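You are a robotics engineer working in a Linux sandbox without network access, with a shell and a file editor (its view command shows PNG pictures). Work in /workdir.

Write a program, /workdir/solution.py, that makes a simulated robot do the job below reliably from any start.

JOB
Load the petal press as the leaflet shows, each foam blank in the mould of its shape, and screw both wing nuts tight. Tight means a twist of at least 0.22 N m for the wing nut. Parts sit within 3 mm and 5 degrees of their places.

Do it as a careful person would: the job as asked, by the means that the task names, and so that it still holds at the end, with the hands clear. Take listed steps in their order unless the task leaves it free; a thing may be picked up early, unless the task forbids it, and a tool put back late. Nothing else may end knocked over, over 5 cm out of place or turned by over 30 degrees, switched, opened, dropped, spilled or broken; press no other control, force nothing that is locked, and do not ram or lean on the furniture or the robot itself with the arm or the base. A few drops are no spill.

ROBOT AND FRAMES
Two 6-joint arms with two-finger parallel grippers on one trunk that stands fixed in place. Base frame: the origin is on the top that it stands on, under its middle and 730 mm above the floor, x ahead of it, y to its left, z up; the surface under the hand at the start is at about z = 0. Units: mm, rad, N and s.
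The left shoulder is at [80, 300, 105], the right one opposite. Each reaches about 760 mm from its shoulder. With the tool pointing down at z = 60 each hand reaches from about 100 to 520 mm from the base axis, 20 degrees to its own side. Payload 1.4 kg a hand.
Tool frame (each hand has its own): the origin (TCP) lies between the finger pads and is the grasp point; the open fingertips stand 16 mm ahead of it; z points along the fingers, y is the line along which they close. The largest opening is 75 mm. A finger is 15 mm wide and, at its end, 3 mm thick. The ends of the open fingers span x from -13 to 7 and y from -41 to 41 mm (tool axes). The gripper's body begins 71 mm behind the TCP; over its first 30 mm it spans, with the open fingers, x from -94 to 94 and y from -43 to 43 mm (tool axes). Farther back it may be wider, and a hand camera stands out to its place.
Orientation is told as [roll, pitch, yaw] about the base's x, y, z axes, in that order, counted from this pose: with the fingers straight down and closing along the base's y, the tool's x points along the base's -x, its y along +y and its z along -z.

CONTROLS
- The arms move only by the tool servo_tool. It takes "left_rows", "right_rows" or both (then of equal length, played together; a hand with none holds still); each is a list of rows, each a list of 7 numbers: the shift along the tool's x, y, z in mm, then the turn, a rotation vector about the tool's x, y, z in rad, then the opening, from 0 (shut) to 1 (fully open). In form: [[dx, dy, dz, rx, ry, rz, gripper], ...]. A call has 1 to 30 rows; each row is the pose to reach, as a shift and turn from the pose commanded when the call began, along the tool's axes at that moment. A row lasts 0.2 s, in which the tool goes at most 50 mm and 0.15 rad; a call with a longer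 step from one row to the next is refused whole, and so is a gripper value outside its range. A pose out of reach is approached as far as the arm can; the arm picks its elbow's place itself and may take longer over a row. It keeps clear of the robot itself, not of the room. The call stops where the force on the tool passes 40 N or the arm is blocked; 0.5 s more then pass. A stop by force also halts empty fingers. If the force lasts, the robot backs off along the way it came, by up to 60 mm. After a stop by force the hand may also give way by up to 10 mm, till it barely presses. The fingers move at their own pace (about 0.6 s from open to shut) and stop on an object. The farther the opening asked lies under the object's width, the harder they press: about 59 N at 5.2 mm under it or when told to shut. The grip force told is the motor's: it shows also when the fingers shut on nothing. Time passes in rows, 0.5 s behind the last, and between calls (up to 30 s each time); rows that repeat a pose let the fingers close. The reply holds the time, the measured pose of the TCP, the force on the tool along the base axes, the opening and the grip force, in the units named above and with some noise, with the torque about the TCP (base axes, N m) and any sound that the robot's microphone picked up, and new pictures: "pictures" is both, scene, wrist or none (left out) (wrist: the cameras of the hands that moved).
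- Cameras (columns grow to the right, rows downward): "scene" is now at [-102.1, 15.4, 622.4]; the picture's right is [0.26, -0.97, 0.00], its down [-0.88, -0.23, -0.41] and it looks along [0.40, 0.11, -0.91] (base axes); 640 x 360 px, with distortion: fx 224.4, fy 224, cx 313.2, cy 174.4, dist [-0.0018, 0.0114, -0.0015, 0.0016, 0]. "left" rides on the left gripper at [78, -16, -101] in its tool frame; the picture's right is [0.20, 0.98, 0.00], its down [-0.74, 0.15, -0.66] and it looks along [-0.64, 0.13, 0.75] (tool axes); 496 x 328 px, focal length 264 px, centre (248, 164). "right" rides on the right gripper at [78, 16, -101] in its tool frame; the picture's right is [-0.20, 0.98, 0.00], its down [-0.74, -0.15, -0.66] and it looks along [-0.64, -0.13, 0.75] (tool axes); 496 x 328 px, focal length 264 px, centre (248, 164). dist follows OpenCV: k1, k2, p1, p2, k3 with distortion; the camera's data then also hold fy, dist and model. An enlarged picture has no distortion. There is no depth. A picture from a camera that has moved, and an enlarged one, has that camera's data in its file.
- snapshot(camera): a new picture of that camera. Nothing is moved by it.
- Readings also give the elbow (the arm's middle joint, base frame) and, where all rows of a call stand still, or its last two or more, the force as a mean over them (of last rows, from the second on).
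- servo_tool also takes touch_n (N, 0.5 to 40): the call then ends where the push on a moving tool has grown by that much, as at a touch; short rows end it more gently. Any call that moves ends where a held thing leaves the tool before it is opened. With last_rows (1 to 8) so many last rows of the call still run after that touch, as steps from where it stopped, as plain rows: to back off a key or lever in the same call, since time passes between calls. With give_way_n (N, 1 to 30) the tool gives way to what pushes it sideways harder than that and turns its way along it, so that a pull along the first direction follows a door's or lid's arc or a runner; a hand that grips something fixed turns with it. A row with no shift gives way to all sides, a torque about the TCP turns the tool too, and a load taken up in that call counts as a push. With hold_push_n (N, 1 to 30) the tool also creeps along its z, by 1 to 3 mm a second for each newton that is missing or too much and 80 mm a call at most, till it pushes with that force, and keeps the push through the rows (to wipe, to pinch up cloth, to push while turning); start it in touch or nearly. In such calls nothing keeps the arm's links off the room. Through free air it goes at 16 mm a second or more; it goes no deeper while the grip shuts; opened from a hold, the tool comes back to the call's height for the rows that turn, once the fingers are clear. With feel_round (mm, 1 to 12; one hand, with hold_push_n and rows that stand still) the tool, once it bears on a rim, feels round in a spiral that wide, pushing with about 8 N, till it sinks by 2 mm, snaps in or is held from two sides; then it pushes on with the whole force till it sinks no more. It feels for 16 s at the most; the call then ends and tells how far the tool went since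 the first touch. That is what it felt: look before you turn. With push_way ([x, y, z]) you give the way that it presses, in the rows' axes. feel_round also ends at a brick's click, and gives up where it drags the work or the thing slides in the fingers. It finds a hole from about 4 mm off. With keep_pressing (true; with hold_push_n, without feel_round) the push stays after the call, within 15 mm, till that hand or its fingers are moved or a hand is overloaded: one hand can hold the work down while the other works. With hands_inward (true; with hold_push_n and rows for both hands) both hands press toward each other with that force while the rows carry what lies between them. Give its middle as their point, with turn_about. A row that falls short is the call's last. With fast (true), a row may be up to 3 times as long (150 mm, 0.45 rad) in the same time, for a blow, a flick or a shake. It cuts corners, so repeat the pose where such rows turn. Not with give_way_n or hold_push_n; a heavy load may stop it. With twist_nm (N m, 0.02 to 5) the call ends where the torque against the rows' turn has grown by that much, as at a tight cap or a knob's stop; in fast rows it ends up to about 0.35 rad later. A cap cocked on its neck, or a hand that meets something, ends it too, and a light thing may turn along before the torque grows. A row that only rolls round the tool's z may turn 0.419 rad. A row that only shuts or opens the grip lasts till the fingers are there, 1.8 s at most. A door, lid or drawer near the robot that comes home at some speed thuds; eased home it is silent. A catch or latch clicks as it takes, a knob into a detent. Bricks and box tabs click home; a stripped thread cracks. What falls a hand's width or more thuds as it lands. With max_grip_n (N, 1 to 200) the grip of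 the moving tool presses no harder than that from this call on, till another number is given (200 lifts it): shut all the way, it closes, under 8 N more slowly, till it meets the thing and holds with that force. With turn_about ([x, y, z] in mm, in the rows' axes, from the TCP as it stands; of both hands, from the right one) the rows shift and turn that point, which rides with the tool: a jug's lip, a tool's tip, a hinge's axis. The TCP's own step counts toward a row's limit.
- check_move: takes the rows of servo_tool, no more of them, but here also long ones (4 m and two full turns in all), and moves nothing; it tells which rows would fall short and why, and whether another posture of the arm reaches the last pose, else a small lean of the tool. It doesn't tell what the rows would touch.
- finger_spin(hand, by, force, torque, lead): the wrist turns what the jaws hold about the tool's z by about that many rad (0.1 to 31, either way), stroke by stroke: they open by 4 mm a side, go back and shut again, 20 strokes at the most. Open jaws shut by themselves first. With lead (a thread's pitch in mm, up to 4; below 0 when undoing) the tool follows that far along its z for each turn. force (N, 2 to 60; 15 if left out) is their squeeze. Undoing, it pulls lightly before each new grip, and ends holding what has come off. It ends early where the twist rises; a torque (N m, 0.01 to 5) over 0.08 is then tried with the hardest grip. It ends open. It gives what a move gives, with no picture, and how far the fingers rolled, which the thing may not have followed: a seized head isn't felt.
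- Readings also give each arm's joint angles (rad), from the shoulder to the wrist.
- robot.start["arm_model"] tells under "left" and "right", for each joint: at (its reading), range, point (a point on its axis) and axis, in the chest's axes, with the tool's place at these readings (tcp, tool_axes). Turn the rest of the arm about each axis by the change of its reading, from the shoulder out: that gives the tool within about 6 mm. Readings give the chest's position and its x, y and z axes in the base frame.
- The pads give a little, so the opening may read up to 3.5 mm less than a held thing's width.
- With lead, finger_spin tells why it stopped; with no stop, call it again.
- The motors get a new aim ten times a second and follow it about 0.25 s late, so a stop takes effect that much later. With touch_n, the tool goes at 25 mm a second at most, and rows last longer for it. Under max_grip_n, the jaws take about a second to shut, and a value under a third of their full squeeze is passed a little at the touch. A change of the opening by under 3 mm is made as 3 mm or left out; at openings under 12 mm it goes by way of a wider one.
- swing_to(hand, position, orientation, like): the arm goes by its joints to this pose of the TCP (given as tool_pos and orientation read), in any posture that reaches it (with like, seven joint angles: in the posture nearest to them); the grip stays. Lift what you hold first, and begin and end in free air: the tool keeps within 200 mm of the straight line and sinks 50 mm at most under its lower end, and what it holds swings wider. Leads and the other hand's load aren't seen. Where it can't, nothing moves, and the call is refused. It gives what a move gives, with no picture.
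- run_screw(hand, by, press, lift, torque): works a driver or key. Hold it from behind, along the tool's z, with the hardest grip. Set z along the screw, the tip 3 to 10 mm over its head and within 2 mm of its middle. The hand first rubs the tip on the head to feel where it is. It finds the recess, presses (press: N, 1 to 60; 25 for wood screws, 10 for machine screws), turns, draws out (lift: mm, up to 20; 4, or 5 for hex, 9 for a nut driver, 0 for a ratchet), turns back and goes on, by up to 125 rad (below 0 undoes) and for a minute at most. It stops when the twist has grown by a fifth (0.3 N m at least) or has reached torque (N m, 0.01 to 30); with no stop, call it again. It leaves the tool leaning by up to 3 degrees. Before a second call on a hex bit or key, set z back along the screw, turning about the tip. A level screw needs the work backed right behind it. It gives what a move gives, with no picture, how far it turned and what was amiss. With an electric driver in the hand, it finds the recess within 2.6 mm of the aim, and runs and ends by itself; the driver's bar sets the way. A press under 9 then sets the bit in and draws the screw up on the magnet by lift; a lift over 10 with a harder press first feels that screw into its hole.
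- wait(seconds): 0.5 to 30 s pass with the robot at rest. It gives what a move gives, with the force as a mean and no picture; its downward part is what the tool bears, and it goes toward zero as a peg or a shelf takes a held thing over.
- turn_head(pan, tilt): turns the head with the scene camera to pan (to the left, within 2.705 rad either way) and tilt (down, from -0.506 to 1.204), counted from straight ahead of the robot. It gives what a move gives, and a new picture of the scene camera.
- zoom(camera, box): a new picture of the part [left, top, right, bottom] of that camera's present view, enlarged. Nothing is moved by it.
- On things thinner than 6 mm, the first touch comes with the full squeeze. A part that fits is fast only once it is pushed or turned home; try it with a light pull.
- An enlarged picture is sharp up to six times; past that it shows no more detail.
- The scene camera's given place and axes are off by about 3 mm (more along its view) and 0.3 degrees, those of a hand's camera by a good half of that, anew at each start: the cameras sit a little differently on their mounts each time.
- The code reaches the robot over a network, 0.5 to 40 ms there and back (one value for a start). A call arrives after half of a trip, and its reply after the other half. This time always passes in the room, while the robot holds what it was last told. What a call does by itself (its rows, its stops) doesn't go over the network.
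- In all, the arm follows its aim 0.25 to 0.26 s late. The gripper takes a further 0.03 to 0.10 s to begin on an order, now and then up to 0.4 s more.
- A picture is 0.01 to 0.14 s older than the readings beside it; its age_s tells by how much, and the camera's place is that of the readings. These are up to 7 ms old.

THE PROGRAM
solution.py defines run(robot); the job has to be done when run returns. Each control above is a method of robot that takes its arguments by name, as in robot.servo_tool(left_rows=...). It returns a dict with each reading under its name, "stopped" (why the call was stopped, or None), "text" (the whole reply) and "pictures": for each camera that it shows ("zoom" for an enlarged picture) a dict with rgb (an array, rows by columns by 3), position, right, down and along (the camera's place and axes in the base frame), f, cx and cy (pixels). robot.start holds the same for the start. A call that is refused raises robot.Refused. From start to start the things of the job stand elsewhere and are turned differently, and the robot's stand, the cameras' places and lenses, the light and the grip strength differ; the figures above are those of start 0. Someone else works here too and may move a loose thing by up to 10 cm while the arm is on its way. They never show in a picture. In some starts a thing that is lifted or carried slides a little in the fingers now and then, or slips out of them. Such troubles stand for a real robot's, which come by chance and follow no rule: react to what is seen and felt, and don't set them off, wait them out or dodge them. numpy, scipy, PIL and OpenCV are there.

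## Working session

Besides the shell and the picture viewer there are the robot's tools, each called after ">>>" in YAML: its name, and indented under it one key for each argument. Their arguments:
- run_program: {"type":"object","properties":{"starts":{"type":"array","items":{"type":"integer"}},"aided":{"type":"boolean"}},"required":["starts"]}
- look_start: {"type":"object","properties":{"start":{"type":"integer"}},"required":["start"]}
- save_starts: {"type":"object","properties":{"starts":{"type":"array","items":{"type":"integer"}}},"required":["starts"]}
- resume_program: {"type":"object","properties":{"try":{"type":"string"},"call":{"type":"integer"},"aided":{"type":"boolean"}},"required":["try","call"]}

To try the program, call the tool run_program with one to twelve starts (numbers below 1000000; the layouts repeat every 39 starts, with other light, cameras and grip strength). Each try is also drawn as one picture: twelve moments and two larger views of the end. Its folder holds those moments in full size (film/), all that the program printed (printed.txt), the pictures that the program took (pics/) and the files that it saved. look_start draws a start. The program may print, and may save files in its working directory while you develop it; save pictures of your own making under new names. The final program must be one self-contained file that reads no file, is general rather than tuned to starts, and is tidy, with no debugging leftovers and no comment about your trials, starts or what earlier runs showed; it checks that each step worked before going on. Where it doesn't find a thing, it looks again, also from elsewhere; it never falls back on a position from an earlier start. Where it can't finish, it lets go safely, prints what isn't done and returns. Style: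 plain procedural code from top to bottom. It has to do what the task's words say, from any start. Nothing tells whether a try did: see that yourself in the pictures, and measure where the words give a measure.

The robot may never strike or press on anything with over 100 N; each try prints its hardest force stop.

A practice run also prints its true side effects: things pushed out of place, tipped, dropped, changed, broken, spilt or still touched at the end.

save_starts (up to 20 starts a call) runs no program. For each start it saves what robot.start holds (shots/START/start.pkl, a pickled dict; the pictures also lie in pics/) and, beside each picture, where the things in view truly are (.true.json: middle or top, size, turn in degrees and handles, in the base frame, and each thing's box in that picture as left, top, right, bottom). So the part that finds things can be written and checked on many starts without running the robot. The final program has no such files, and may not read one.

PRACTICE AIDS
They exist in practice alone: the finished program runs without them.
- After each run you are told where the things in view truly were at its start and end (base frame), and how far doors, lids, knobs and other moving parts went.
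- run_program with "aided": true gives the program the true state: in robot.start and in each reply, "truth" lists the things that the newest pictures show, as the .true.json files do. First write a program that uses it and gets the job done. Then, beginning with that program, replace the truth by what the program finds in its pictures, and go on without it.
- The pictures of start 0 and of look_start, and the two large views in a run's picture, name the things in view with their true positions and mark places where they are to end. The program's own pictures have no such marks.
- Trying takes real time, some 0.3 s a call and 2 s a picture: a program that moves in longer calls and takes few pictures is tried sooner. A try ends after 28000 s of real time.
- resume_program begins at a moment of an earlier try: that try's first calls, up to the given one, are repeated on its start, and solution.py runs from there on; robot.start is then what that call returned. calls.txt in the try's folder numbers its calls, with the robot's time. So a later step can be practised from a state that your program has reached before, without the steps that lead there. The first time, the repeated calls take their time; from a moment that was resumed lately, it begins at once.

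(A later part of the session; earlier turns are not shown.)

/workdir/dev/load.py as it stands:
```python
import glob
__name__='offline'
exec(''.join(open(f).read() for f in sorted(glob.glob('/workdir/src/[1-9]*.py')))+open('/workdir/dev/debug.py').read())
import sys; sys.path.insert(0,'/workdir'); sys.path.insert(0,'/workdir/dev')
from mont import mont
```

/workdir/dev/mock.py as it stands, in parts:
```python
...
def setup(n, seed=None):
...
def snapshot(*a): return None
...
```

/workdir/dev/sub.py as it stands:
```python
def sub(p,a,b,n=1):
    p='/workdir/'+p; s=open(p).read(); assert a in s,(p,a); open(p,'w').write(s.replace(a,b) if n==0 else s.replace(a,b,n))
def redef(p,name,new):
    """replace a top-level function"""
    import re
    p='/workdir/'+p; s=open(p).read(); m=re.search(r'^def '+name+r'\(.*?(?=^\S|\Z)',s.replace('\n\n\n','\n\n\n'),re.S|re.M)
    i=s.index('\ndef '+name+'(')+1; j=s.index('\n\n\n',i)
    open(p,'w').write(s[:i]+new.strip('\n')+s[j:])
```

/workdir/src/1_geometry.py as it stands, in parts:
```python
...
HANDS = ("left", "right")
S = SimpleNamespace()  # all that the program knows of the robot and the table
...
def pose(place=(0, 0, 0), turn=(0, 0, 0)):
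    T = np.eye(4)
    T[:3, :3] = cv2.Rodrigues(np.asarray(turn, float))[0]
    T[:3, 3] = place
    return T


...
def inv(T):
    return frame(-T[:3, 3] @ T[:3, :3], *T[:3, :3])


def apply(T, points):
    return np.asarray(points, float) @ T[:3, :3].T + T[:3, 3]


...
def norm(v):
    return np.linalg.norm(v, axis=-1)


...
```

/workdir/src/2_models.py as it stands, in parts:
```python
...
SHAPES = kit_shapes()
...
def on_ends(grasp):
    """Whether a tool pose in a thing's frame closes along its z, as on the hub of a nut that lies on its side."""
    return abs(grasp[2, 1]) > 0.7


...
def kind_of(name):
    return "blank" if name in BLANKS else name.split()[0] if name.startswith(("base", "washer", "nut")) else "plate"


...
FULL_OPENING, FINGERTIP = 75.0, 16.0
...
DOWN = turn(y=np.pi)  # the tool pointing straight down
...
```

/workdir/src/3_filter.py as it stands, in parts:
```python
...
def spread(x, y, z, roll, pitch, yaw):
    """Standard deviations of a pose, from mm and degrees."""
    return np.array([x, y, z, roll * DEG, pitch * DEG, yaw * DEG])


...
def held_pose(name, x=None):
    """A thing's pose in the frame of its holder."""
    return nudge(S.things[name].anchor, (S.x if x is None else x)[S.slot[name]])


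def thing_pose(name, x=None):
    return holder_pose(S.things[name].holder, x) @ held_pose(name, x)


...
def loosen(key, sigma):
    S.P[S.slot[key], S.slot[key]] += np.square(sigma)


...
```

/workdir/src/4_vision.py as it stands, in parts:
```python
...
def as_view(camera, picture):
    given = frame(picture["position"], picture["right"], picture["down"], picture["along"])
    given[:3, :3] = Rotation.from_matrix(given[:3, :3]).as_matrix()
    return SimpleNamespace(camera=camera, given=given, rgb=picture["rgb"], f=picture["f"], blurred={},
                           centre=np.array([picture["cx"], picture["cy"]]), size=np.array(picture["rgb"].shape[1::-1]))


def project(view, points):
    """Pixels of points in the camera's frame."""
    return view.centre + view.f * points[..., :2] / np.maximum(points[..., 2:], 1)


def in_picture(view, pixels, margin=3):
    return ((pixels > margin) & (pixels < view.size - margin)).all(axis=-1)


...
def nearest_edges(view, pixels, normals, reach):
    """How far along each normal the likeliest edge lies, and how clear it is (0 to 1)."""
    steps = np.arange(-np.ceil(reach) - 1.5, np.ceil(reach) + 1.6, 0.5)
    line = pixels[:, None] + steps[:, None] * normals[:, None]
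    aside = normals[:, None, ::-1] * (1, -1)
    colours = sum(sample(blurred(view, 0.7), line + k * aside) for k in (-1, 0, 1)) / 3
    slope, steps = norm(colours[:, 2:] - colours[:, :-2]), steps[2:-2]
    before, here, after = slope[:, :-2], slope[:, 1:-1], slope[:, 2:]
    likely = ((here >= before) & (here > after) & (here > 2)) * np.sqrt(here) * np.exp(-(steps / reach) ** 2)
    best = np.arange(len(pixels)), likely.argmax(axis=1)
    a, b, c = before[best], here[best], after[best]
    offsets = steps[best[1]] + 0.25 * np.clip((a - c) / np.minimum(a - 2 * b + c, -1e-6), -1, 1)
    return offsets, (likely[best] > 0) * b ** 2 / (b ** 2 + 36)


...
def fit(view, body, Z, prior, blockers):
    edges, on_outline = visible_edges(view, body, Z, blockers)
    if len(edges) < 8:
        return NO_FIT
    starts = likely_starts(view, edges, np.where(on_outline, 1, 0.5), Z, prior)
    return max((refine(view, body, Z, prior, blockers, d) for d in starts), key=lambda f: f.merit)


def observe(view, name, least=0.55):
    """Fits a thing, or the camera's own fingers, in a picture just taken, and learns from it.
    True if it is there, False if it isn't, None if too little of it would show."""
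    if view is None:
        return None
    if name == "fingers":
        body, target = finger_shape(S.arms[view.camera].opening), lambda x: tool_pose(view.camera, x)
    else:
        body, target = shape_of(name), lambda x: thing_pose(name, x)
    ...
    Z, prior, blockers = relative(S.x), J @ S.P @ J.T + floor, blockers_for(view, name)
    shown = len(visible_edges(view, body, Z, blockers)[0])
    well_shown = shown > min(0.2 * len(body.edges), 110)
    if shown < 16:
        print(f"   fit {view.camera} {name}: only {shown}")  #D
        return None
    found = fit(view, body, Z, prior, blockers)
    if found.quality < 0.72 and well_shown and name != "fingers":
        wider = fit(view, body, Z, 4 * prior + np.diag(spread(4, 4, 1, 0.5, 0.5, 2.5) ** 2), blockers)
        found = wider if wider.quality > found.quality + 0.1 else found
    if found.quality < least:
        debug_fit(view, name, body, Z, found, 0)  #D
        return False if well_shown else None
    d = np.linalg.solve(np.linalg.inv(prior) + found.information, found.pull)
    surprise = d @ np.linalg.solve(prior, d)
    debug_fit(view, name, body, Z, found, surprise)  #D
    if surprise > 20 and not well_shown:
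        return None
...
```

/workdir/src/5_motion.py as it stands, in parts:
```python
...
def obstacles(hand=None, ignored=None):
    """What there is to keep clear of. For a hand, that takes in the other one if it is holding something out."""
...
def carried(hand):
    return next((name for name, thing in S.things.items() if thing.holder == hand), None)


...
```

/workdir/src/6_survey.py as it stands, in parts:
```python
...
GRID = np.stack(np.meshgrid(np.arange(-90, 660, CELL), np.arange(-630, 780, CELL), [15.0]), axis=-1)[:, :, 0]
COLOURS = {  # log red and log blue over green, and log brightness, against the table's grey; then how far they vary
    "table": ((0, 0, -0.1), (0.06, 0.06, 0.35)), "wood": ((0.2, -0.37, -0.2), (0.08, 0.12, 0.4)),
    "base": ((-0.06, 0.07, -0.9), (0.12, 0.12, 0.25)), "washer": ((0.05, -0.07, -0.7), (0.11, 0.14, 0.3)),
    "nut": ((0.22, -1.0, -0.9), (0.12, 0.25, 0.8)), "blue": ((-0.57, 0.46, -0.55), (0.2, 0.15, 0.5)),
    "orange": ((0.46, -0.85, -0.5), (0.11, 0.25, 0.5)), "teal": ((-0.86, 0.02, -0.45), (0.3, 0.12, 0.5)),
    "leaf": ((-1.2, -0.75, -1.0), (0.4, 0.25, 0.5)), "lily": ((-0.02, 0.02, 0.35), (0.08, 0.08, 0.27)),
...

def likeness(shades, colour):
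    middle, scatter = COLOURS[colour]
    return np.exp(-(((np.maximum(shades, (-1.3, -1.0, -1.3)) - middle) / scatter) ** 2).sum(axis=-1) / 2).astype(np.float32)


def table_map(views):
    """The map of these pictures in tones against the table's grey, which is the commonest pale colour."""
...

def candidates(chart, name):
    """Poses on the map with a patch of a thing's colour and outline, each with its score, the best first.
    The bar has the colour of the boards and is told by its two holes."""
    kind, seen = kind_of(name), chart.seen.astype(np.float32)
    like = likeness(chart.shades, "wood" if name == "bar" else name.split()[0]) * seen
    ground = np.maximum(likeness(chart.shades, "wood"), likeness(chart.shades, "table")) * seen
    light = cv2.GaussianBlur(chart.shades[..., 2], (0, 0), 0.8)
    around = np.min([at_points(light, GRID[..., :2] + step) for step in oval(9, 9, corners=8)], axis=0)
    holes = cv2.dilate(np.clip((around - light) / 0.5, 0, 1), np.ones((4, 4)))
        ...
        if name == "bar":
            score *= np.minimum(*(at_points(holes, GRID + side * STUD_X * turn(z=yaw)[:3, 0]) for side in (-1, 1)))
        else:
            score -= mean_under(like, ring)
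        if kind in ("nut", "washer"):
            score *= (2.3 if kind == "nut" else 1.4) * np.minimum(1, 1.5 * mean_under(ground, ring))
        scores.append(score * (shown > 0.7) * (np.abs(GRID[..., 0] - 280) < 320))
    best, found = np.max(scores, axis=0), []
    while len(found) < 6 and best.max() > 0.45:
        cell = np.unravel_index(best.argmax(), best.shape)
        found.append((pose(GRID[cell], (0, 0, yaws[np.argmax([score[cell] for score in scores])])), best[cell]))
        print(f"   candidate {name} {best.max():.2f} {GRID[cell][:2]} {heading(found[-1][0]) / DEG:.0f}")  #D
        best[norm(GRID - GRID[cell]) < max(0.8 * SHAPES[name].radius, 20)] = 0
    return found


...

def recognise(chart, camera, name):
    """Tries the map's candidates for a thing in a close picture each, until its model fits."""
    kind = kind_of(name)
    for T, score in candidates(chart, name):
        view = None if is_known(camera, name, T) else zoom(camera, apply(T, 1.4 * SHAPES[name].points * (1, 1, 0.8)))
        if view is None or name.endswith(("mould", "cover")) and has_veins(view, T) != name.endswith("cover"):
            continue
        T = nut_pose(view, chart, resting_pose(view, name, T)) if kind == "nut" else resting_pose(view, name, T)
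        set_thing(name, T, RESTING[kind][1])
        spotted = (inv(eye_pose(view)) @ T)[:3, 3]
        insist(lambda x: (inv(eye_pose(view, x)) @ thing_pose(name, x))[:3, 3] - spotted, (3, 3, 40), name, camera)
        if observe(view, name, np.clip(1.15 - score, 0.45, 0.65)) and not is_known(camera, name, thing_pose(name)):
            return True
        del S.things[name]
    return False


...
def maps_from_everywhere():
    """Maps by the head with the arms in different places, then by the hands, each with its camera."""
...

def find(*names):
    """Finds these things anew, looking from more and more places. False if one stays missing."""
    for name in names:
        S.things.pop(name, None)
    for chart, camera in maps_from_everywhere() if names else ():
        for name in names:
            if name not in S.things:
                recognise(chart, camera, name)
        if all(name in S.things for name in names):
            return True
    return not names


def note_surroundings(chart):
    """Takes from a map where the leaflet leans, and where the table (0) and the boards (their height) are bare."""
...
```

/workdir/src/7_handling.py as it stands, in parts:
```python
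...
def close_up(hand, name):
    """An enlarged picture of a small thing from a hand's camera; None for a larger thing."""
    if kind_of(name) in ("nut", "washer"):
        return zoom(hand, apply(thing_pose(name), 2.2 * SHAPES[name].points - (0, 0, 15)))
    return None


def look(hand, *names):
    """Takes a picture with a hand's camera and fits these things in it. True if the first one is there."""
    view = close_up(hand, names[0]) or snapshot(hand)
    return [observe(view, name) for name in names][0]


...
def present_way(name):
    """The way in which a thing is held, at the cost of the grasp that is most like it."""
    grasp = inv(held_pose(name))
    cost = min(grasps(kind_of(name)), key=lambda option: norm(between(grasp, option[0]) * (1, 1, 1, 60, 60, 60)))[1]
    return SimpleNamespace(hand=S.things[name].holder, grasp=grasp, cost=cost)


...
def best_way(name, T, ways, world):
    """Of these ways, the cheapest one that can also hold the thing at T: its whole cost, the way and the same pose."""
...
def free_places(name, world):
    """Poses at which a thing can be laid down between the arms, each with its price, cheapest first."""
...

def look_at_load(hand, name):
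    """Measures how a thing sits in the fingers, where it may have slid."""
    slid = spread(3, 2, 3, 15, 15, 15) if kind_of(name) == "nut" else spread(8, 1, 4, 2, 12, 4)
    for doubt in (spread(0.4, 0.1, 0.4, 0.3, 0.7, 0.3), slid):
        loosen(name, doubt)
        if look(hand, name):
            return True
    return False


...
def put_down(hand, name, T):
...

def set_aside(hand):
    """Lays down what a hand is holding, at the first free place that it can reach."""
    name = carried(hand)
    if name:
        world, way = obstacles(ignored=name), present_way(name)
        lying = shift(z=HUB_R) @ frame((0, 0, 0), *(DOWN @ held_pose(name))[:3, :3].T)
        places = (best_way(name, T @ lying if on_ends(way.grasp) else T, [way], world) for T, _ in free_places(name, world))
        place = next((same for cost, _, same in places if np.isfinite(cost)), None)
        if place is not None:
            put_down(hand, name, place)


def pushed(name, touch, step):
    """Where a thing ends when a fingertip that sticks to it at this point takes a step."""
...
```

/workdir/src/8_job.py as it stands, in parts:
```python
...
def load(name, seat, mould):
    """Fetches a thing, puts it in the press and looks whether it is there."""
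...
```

View /workdir/pics/a.png

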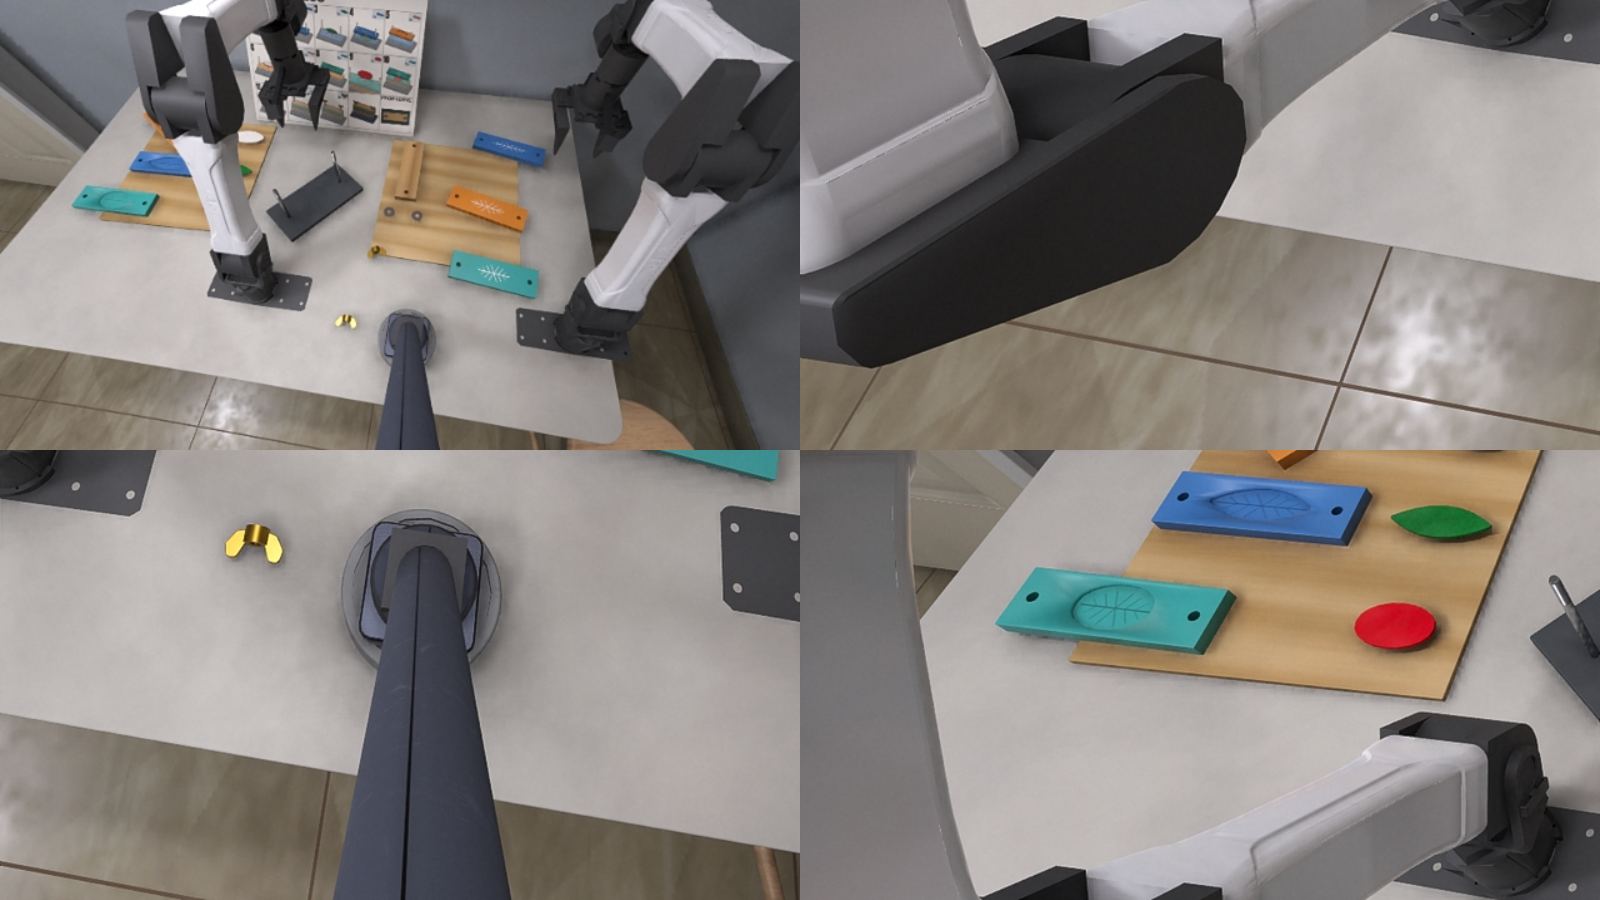

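```bash
cd /workdir && ls dev; cat > /tmp/nuts.py <<'E'
import sys; sys.argv=['x']
exec(open('/workdir/dev/mock.py').read())
import re
print=builtins.print
tiles=[]; charts={}
runs=[d for d in sorted(glob.glob('/workdir/runs/05[0237]_*'))]
for d in runs:
    st=int(d.split('start')[1]); setup(st%39)
    fs=sorted(glob.glob(d+'/pics/*_zoom.json'),key=lambda f:int(f.split('/')[-1].split('_')[0]))[:9]
    views=[]
    for f in fs:
        j=json.load(open(f)); j['rgb']=cv2.imread(f[:-4]+'png')[...,::-1].copy(); views.append(as_view('scene',j))
    ch=table_map(views); charts[st]=(ch,{n:thing_pose(n) for n in S.things})
    for n in ('nut 1','nut 2'):
        p=apply(thing_pose(n),(0,0,11))
        best=None
        for v in views:
            px=project(v,apply(inv(v.given),p))
            if in_picture(v,px,35): best=(v,px)
        if best:
            v,px=best; u,w=px.astype(int); t=cv2.resize(v.rgb[w-34:w+34,u-34:u+34],(136,136),interpolation=cv2.INTER_CUBIC)
            c=[(round(s,2)) for T,s in candidates(ch,n) if norm(T[:2,3]-p[:2])<20]
            cv2.putText(t,f'{st} {c[0] if c else 0:.2f}',(2,14),0,0.45,(255,0,0),1); tiles.append(t)
pickle.dump(charts,open('/tmp/charts.pkl','wb'))
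while len(tiles)%12: tiles.append(tiles[0]*0)
cv2.imwrite('/workdir/pics/a.png',np.vstack([np.hstack(tiles[i:i+12]) for i in range(0,len(tiles),12)])[...,::-1])
E
time python3 /tmp/nuts.py
```

```text
debug.py
e20.py
e21.py
e22.py
e23.py
e24.py
fits.py
lint.py
load.py
mock.py
mockall.sh
noscrew.py
plot.py
pr.sh
probe.py
r0.py
resume.sh
s1.py
sub.py
sum.py
sv.py
x1.py
   candidate nut 1 0.70 [142.  46.] 0
   candidate nut 1 0.60 [ 90. -60.] 0
   candidate nut 2 0.70 [142.  46.] 0
   candidate nut 2 0.60 [ 90. -60.] 0
   candidate nut 1 0.97 [240.  74.] 0
   candidate nut 1 0.56 [ 58. -96.] 0
   candidate nut 2 0.97 [240.  74.] 0
   candidate nut 2 0.56 [ 58. -96.] 0
   candidate nut 1 0.91 [230. -50.] 0
   candidate nut 1 0.82 [154.  32.] 0
   candidate nut 2 0.91 [230. -50.] 0
   candidate nut 2 0.82 [154.  32.] 0
   candidate nut 1 1.00 [ 216. -102.] 0
   candidate nut 1 0.59 [ 94. -12.] 0
   candidate nut 2 1.00 [ 216. -102.] 0
   candidate nut 2 0.59 [ 94. -12.] 0
   candidate nut 1 1.02 [258. -64.] 0
   candidate nut 1 0.70 [140.  54.] 0
   candidate nut 2 1.02 [258. -64.] 0
   candidate nut 2 0.70 [140.  54.] 0
   candidate nut 1 0.85 [260. -56.] 0
   candidate nut 1 0.79 [120.  68.] 0
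   candidate nut 2 0.85 [260. -56.] 0
   candidate nut 2 0.79 [120.  68.] 0
   candidate nut 1 0.96 [ 292. -416.] 0
   candidate nut 1 0.71 [ 140. -142.] 0
   candidate nut 2 0.96 [ 292. -416.] 0
   candidate nut 2 0.71 [ 140. -142.] 0
   candidate nut 1 0.80 [258.  66.] 0
   candidate nut 1 0.63 [122.  54.] 0
   candidate nut 2 0.80 [258.  66.] 0
   candidate nut 2 0.63 [122.  54.] 0
   candidate nut 1 1.08 [212.  14.] 0
   candidate nut 1 0.88 [264. -54.] 0
   candidate nut 2 1.08 [212.  14.] 0
   candidate nut 2 0.88 [264. -54.] 0
   candidate nut 1 0.98 [ 292. -108.] 0
   candidate nut 1 0.56 [110.  40.] 0
   candidate nut 2 0.98 [ 292. -108.] 0
   candidate nut 2 0.56 [110.  40.] 0
   candidate nut 1 1.09 [224.  -8.] 0
   candidate nut 1 0.66 [144.  74.] 0
   candidate nut 2 1.09 [224.  -8.] 0
   candidate nut 2 0.66 [144.  74.] 0
   candidate nut 1 0.94 [156.  76.] 0
   candidate nut 2 0.94 [156.  76.] 0
   candidate nut 1 0.96 [244.  46.] 0
   candidate nut 1 0.76 [ 266. -106.] 0
   candidate nut 2 0.96 [244.  46.] 0
   candidate nut 2 0.76 [ 266. -106.] 0
   candidate nut 1 0.87 [252. -78.] 0
   candidate nut 1 0.82 [172.  34.] 0
   candidate nut 2 0.87 [252. -78.] 0
   candidate nut 2 0.82 [172.  34.] 0
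   candidate nut 1 0.70 [120. -46.] 0
   candidate nut 1 0.66 [164.  16.] 0
   candidate nut 1 0.92 [164. -80.] 0
   candidate nut 1 0.92 [216.  26.] 0
   candidate nut 2 0.92 [164. -80.] 0
   candidate nut 2 0.92 [216.  26.] 0
   candidate nut 1 1.02 [ 262. -224.] 0
   candidate nut 1 0.87 [ 312. -166.] 0
   candidate nut 2 1.02 [ 262. -224.] 0
   candidate nut 2 0.87 [ 312. -166.] 0
   candidate nut 1 0.97 [250.  60.] 0
   candidate nut 1 0.81 [156.   6.] 0
   candidate nut 2 0.97 [250.  60.] 0
   candidate nut 2 0.81 [156.   6.] 0
   candidate nut 1 0.93 [156.  76.] 0
   candidate nut 2 0.93 [156.  76.] 0
   candidate nut 2 0.86 [ 330. -208.] 0
   candidate nut 2 0.65 [104. -30.] 0
   candidate nut 2 0.99 [ 292. -414.] 0
   candidate nut 2 0.78 [ 140. -140.] 0
   candidate nut 1 0.94 [242.  86.] 0
   candidate nut 1 0.65 [118.   4.] 0
   candidate nut 2 0.94 [242.  86.] 0
   candidate nut 2 0.65 [118.   4.] 0
   candidate nut 1 0.84 [254.  62.] 0
   candidate nut 1 0.66 [118.  50.] 0
   candidate nut 2 0.84 [254.  62.] 0
   candidate nut 2 0.66 [118.  50.] 0
   candidate nut 1 1.02 [218.  18.] 0
   candidate nut 1 0.83 [268. -50.] 0
   candidate nut 2 1.02 [218.  18.] 0
   candidate nut 2 0.83 [268. -50.] 0
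   candidate nut 1 0.75 [140.  44.] 0
   candidate nut 1 0.64 [ 90. -62.] 0
   candidate nut 1 0.90 [236.  70.] 0
   candidate nut 1 0.49 [ 54. -98.] 0
   candidate nut 2 0.90 [236.  70.] 0
   candidate nut 2 0.49 [ 54. -98.] 0
   candidate nut 1 0.87 [234. -46.] 0
   candidate nut 1 0.81 [158.  34.] 0
   candidate nut 2 0.87 [234. -46.] 0
   candidate nut 2 0.81 [158.  34.] 0
   candidate nut 1 0.98 [260. -66.] 0
   candidate nut 1 0.66 [140.  54.] 0
   candidate nut 2 0.98 [260. -66.] 0
   candidate nut 2 0.66 [140.  54.] 0
   candidate nut 1 1.03 [226.   0.] 0
   candidate nut 1 0.63 [148.  82.] 0
   candidate nut 2 1.03 [226.   0.] 0
   candidate nut 2 0.63 [148.  82.] 0
   candidate nut 1 0.96 [166.  80.] 0
   candidate nut 2 0.96 [166.  80.] 0
real	0m40.700s
user	0m58.947s
sys	0m3.223s
```

View /workdir/pics/a.png

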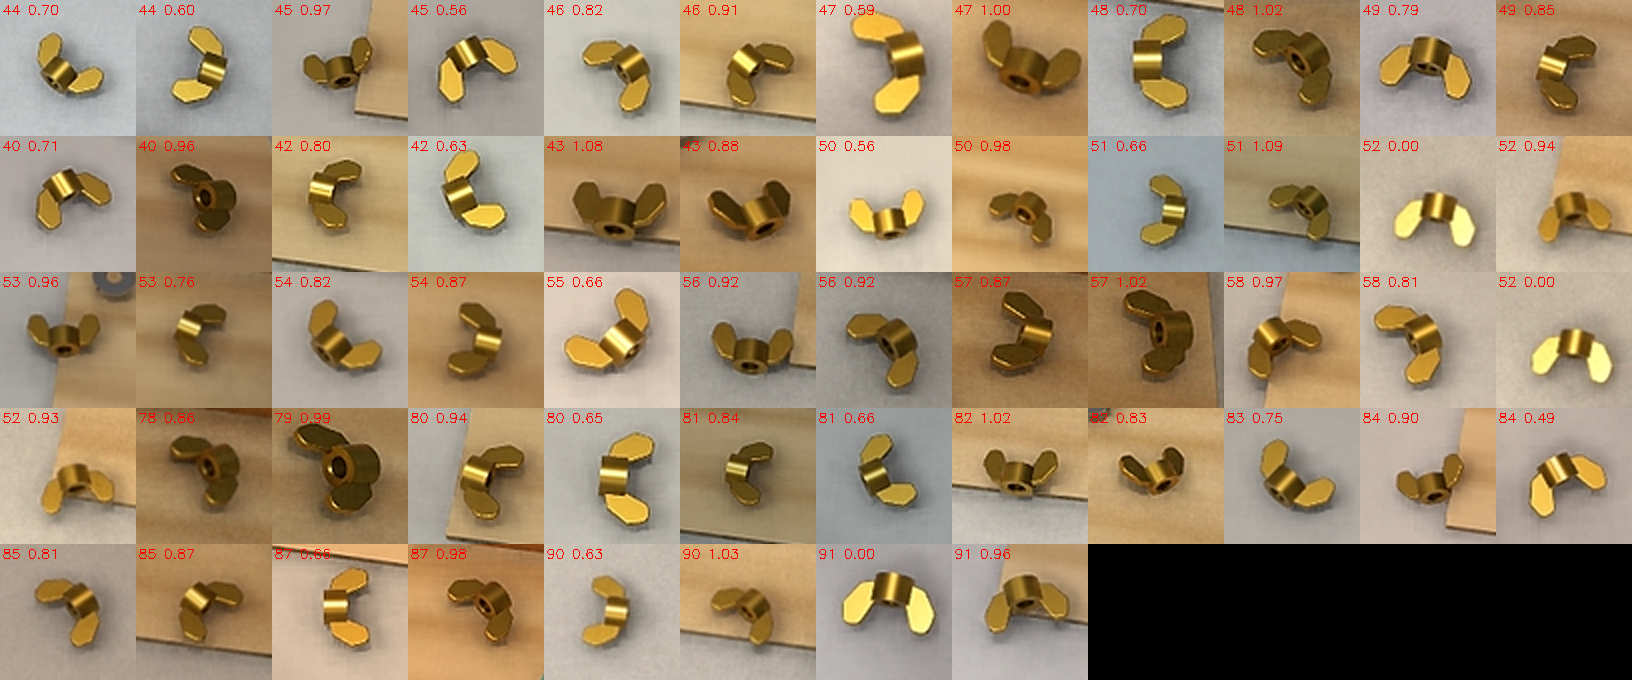

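```bash
cd /workdir && cat > /tmp/n2.py <<'E'
import sys; sys.argv=['x']
exec(open('/workdir/dev/mock.py').read())
print=builtins.print
charts=pickle.load(open('/tmp/charts.pkl','rb'))
im=np.full((600,1500,3),255,np.uint8)
def plot(sh,col):
    for k,(a,b) in enumerate(((1,2),(0,1),(0,2))):
        sc=(500,200,200); off=(0.3,1.8,1.7)
        for s in sh:
            u=int(500*k+(s[a]+off[a])*sc[a]); v=int(560-(s[b]+off[b])*sc[b]*1.1)
            if 0<=v<600 and 500*k<=u<500*k+500: im[v,u]=col; im[v,max(u-1,0)]=col
for st,(ch,P) in charts.items():
    wood=likeness(ch.shades,'wood')>0.1
    near=np.zeros_like(wood)
    for n in ('nut 1','nut 2'): near|=norm(GRID[...,:2]-apply(P[n],(0,0,11))[:2])<24
    plot(ch.shades[wood&ch.seen&~near][::150],(200,200,0))
for st,(ch,P) in charts.items():
    for n in ('nut 1','nut 2'):
        p=apply(P[n],(0,0,11)); m=(norm(GRID[...,:2]-p[:2])<24)&ch.seen
        onwood=np.median(ch.shades[m][:,1])<-0.25 and np.percentile(ch.shades[m][:,1],85)<-0.2
        g=cv2.erode((ch.shades[...,1]<-0.15).astype(np.uint8),np.ones((2,2)))>0
        if p[2]<12: plot(ch.shades[m&g],(0,0,255) if st%39==13 else (0,150,0))
        else: plot(ch.shades[m&(likeness(ch.shades,'nut')>0.3)][::3],(0,0,0))
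for k,(a,b) in enumerate(((1,2),(0,1),(0,2))):
    sc=(500,200,200); off=(0.3,1.8,1.7)
    for t in np.arange(-1.5,0.7,0.25 if a else 0.1):
        u=int(500*k+(t+off[a])*sc[a])
        if 500*k<=u<500*k+490: cv2.putText(im,f'{t:.2f}',(u-15,590),0,0.35,(0,0,0)); im[570:580,u]=0
    for t in np.arange(-1.5,0.7,0.25):
        v=int(560-(t+off[b])*sc[b]*1.1); cv2.putText(im,f'{t:.2f}-',(500*k,v+3),0,0.35,(0,0,0))
cv2.imwrite('/workdir/pics/a.png',im)
E
python3 /tmp/n2.py
```

```text
(no output)
```

View /workdir/pics/a.png

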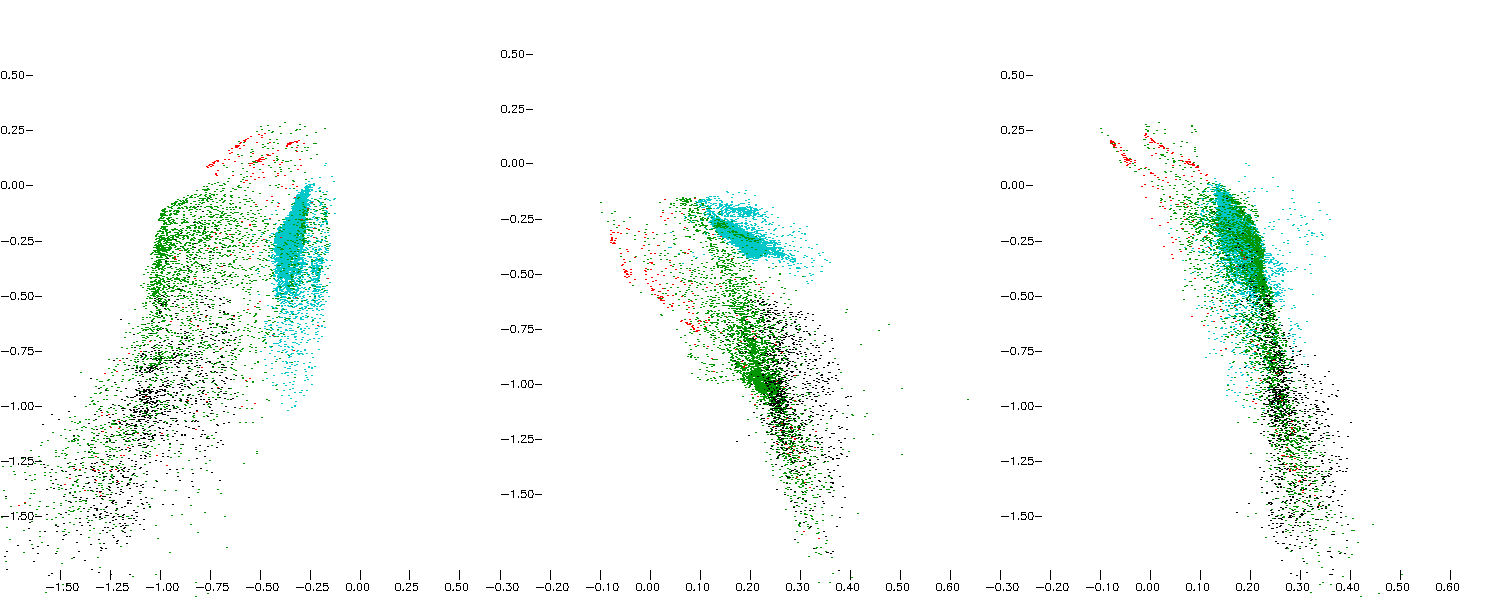

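```bash
cd /workdir && cat > /tmp/e2.py <<'E'
import sys; sys.path.insert(0,'/workdir/dev')
from sub import *
sub('src/6_survey.py','''    "nut": ((0.22, -1.0, -0.9), (0.12, 0.25, 0.8)), "blue": ((-0.57, 0.46, -0.55), (0.2, 0.15, 0.5)),
''','''    "nut": ((0.22, -1.0, -0.9), (0.12, 0.25, 0.8)), "nut, lit": ((0.15, -0.9, -0.2), (0.1, 0.22, 0.35)),
    "nut, glinting": ((-0.01, -0.55, 0.17), (0.075, 0.22, 0.2)), "blue": ((-0.57, 0.46, -0.55), (0.2, 0.15, 0.5)),
''')
redef('src/6_survey.py','likeness','''
def likeness(shades, colour):
    shades = np.maximum(shades, (-1.3, -1.0, -1.3))
    distances = [norm((shades - middle) / scatter) for key, (middle, scatter) in COLOURS.items() if key.startswith(colour)]
    return np.exp(-np.min(distances, axis=0) ** 2 / 2).astype(np.float32)
''')
sub('src/6_survey.py','def candidates(chart, name):','def candidates(chart, name, least):')
sub('src/6_survey.py','best.max() > 0.45:','best.max() > least:')
sub('src/6_survey.py','def recognise(chart, camera, name):','def recognise(chart, camera, name, least=0.45):')
sub('src/6_survey.py','in candidates(chart, name):','in candidates(chart, name, least):')
redef('src/6_survey.py','find','''
def find(*names):
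    """Finds these things anew, looking from more and more places, and then at fainter patches. False if one stays missing."""
    for name in names:
        S.things.pop(name, None)
    for least in (0.45, 0.2) if names else ():
        for chart, camera in maps_from_everywhere():
            for name in names:
                if name not in S.things:
                    recognise(chart, camera, name, least)
            if all(name in S.things for name in names):
                return True
    return not names
''')
sub('src/4_vision.py','''    return offsets, (likely[best] > 0) * b ** 2 / (b ** 2 + 36)''','''    faint = np.minimum(36, 0.3 * (colours.mean(axis=(1, 2)) + 15))  # in the shade, fainter edges count
    return offsets, (likely[best] > 0) * b ** 2 / (b ** 2 + faint)''')
sub('src/4_vision.py','''        wider = fit(view, body, Z, 4 * prior + np.diag(spread(4, 4, 1, 0.5, 0.5, 2.5) ** 2), blockers)
        found = wider if wider.quality > found.quality + 0.1 else found''','''        wider = fit(view, body, Z, 4 * prior + np.diag(stray(name) ** 2), blockers)
        found = wider if wider.merit > found.merit + 0.1 else found''')
sub('src/4_vision.py','''def observe(view, name, least=0.55):''','''def stray(name):
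    """How far a thing may have got from where it is thought to be: by a knock, or by sliding in the fingers."""
    if S.things[name].holder not in HANDS:
        return spread(4, 4, 1, 0.5, 0.5, 2.5)
    return spread(4, 3, 4, 18, 18, 18) if kind_of(name) == "nut" else spread(9, 1, 4, 2, 13, 4)


def observe(view, name, least=0.55):''')
redef('src/7_handling.py','look_at_load','''
def look_at_load(hand, name):
    """Measures how a thing sits in the fingers, where it may have slid."""
    for doubt in (spread(0.4, 0.1, 0.4, 0.3, 0.7, 0.3), stray(name) / 3):
        loosen(name, doubt)
        if observe(close_up(hand, name) or snapshot(hand), name, 0.45):
            return True
    return False
''')
E
python3 /tmp/e2.py; grep -n "look(" src/*.py; sed -i 's/candidates(ch,n)/candidates(ch,n,0.2)/; s/^print=builtins.print/#/' /tmp/nuts.py; python3 /tmp/nuts.py; cat > /tmp/n3.py <<'E'
import sys; sys.argv=['x']
exec(open('/workdir/dev/mock.py').read())
charts=pickle.load(open('/tmp/charts.pkl','rb'))
for st,(ch,P) in charts.items():
    c=candidates(ch,'nut 1',0.2)
    t=[apply(P[n],(0,0,11))[:2] for n in ('nut 1','nut 2')]
    builtins.print(st,[round(float(s),2) for T,s in c if min(norm(T[:2,3]-p) for p in t)<25],'false',[(round(float(s),2),T[:2,3].astype(int).tolist()) for T,s in c if min(norm(T[:2,3]-p) for p in t)>=25][:2])
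E
python3 /tmp/n3.py
```

```text
src/7_handling.py:10:def look(hand, *names):
src/8_job.py:28:    if look(hand, "base"):
44 [0.75, 0.74, 0.28, 0.24, 0.21] false []
45 [0.93, 0.75, 0.27, 0.23] false []
46 [1.01, 0.8, 0.29, 0.28, 0.27, 0.21] false []
47 [0.98, 0.81, 0.35, 0.31, 0.29, 0.23] false []
48 [0.99, 0.72, 0.25, 0.25, 0.21] false []
49 [0.92, 0.81, 0.33, 0.3, 0.25, 0.25] false []
40 [0.95, 0.74, 0.26, 0.23, 0.22] false [(0.25, [314, -418])]
42 [0.83, 0.77, 0.36, 0.27] false [(0.34, [280, 70])]
43 [1.04, 0.86, 0.3] false [(0.28, [210, -8])]
50 [0.94, 0.8, 0.26, 0.24, 0.22, 0.22] false []
51 [1.05, 0.7, 0.25] false [(0.28, [224, -30]), (0.24, [124, 64])]
52 [0.89, 0.64, 0.28] false []
53 [0.93, 0.81, 0.29, 0.27, 0.24] false [(0.26, [290, -106])]
54 [0.91, 0.78, 0.34, 0.33, 0.23, 0.2] false []
55 [0.83, 0.72, 0.27, 0.26, 0.24, 0.21] false []
56 [0.87, 0.87, 0.28, 0.23, 0.22] false [(0.21, [206, 6])]
57 [1.0, 0.89, 0.34, 0.29] false [(0.32, [284, -226])]
58 [0.96, 0.8, 0.26, 0.24, 0.24] false [(0.24, [252, 82])]
78 [0.85, 0.82, 0.3, 0.24, 0.23] false []
79 [0.97, 0.82, 0.27, 0.26, 0.22] false [(0.25, [314, -418])]
80 [0.98, 0.75, 0.34, 0.29, 0.28, 0.26] false []
81 [0.87, 0.74, 0.33, 0.22, 0.21] false [(0.31, [276, 66])]
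82 [0.99, 0.82, 0.31, 0.29] false []
83 [0.78, 0.74, 0.25] false [(0.25, [66, -64])]
84 [0.86, 0.7, 0.22] false [(0.22, [218, 84])]
85 [0.93, 0.79, 0.28, 0.27, 0.22] false []
87 [0.95, 0.7, 0.26, 0.25, 0.22] false []
90 [1.0, 0.68, 0.25, 0.24, 0.23] false []
91 [0.91, 0.73, 0.3, 0.2] false [(0.23, [30, 90]), (0.2, [176, 60])]
```

```bash
cd /workdir && cat > /tmp/e3.py <<'E'
import sys; sys.path.insert(0,'/workdir/dev')
from sub import *
sub('src/6_survey.py','for least in (0.45, 0.2) if','for least in (0.45, 0.25) if')
sub('src/7_handling.py','''def look(hand, *names):
    """Takes a picture with a hand's camera and fits these things in it. True if the first one is there."""
    view = close_up(hand, names[0]) or snapshot(hand)
    return [observe(view, name) for name in names][0]


''','')
sub('src/8_job.py','if look(hand, "base"):','if observe(snapshot(hand), "base"):')
redef('src/7_handling.py','set_aside','''
def set_aside(hand):
    """Lays down what a hand is holding at the first free place in reach: level if it can, else as it hangs."""
    name = carried(hand)
    if name:
        world, way, hanging = obstacles(ignored=name), present_way(name), DOWN @ held_pose(name)
        hanging[:3, 3] = 0, 0, hanging[2, 3] + max(FINGERTIP, *-apply(hanging, SHAPES[name].corners)[:, 2])
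        rests = [hanging] if on_ends(way.grasp) else [pose(), hanging]
        places = (best_way(name, T @ rest, [way], world) for rest in rests for T, _ in free_places(name, world))
        place = next((same for cost, _, same in places if np.isfinite(cost)), None)
        if place is not None:
            put_down(hand, name, place)
''')
E
python3 /tmp/e3.py; ./build.sh dev/r0.py; python3 dev/sum.py 057 | cut -c1-200 | grep -v "^  nut . *takes 2 *\(align [0-9]* \)\?strokes 1[2-6]" | head -90
```

```text
2163 solution.py
== 057_start52
  leaf         takes 1 oh ['0.29']
  lily         takes 1 oh ['0.5']
  tulip        takes 1 oh ['0.11']
  nut 1        takes 2 low ['237'] align 5 strokes 14 tw [0.48, 0.52, 0.51, 0.73, 0.86] n=78 ["! setback: the nut 1 isn't where it was"]
  nut 2        takes 0 ["! setback: the nut 2 isn't to be found", "! setback: the nut 2 isn't to be found", "! setback: the nut 2 isn't to be found", "! setback: the nut 2 isn't to be found", "! setba
== 057_start78
  blue mould   takes 1 low ['29'] ["! setback: the blue mould isn't where it was"]
  leaf         takes 1 oh ['0.21']
  blue cover   takes 1 align 13
  orange mould takes 2 ['! slip orange mould [478.31 436.51  46.79]', '! setback: the orange mould has slipped out of the fingers']
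  lily         takes 1 oh ['0.22']
  orange cover takes 1 align 13
  tulip        takes 1 oh ['0.06']
  teal cover   takes 1 align 13
  bar          takes 1 align 10
  nut 1        takes 2 low ['265', '267', '268', '269'] strokes 14 tw [-0.01, 0.41, 0.49, 0.68, 0.91] n=5 ["! setback: the nut 1 isn't where it was"]
  nut 2        takes 2 low ['314'] strokes 13 tw [0.04, 0.34, 0.52, 0.64, 0.82] n=5
== 057_start79
  leaf         takes 1 low ['55', '56', '57', '63', '64', '68', '73', '74', '75'] align 13 ["! setback: the leaf doesn't show in the fingers", "! setback: the leaf doesn't show in the fingers", "! set
== 057_start80
  leaf         takes 1 oh ['0.21']
  blue cover   takes 2 align 10
  lily         takes 1 oh ['0.49']
  tulip        takes 1 oh ['0.13']
  bar          takes 1 align 6
  nut 1        takes 2 low ['248', '249'] strokes 13 tw [0.06, 0.39, 0.59, 0.7, 0.8] n=5 ["! setback: the nut 1 isn't where it was"]
== 057_start81
  leaf         takes 1 oh ['0.19']
  orange mould takes 2 align 8
  lily         takes 1 oh ['0.29']
  orange cover takes 1 align 6
  tulip        takes 1 oh ['0.05']
  bar          takes 1 align 5
  nut 2        takes 3 strokes 13 tw [0.53, 0.54, 0.54, 0.56, 0.79] n=83
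== 057_start82
  leaf         takes 1 oh ['0.41']
  lily         takes 1 oh ['0.39']
  tulip        takes 1 oh ['0.11']
  bar          takes 1 align 6
== 057_start83
  blue mould   takes 1 align 10
  leaf         takes 1 oh ['0.24']
  lily         takes 1 oh ['0.46']
  orange cover takes 2 align 5
  tulip        takes 2 oh ['1.96', '1.35', '24.97', '0.13'] ['SOUND heard: thud', '! slip tulip [357.98 320.09 142.81]', "! setback: the tulip isn't in its place"]
  nut 2        takes 3 strokes 14 tw [0.2, 0.42, 0.59, 0.74] n=4 ['! slip nut 2 [159.07   3.76  82.25]', '! setback: the nut 2 has slipped out of the fingers']
== 057_start84
  leaf         takes 1 oh ['0.19']
  blue cover   takes 3 low ['73', '74'] ['STOPPED stopped in row 2 (right hand): the force on the tool', "! setback: the blue cover isn't where it was"]
  lily         takes 1 oh ['0.35']
  tulip        takes 1 oh ['0.13']
  bar          takes 1 align 6
== 057_start85
  leaf         takes 1 align 5 oh ['0.28']
  blue cover   takes 2 align 6
  lily         takes 1 align 6 oh ['0.42']
  orange cover takes 1 align 5
  teal mould   takes 2 align 7 ['! slip teal mould [187.39 480.22  47.93]', '! setback: the teal mould has slipped out of the fingers']
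  tulip        takes 1 oh ['0.12']
  teal cover   takes 1 align 7
  nut 2        takes 2 low ['306'] strokes 14 tw [0.22, 0.36, 0.53, 0.65, 0.72] n=5
== 057_start87
  leaf         takes 1 oh ['0.24']
  lily         takes 1 oh ['0.21']
  orange cover takes 1 align 13
  tulip        takes 1 oh ['0.09']
  bar          takes 1 align 5
  washer 1     takes 1 low ['216']
  nut 2        takes 2 low ['288'] strokes 13 tw [0.54, 0.51, 0.56, 0.57, 0.69] n=86
== 057_start90
  leaf         takes 1 align 5 oh ['0.35']
  blue cover   takes 2 low ['64'] ["! setback: the blue cover isn't where it was"]
  lily         takes 1 oh ['0.17']
  tulip        takes 1 oh ['0.12']
  washer 1     takes 1 low ['229']
  nut 1        takes 2 low ['247', '248', '249', '257', '258', '261', '264'] strokes 13 tw [0.08, 0.27, 0.47, 0.61, 0.72] n=5
== 057_start91
  leaf         takes 1 oh ['0.33']
  blue cover   takes 2 align 13
  orange mould takes 2 ['! slip orange mould [434.51 503.03 120.8 ]', "! setback: the orange mould isn't in its place"]
  lily         takes 1 oh ['0.43']
  orange cover takes 2 ['! slip orange cover [324.15 -77.25 140.4 ]', "! setback: the orange cover isn't in its place"]
  tulip        takes 1 oh ['0.12']
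  nut 2        takes 0 ["! setback: the nut 2 isn't to be found", "! setback: the nut 2 isn't to be found", "! setback: the nut 2 isn't to be found", "! setback: the nut 2 isn't to be found", "! setba
```

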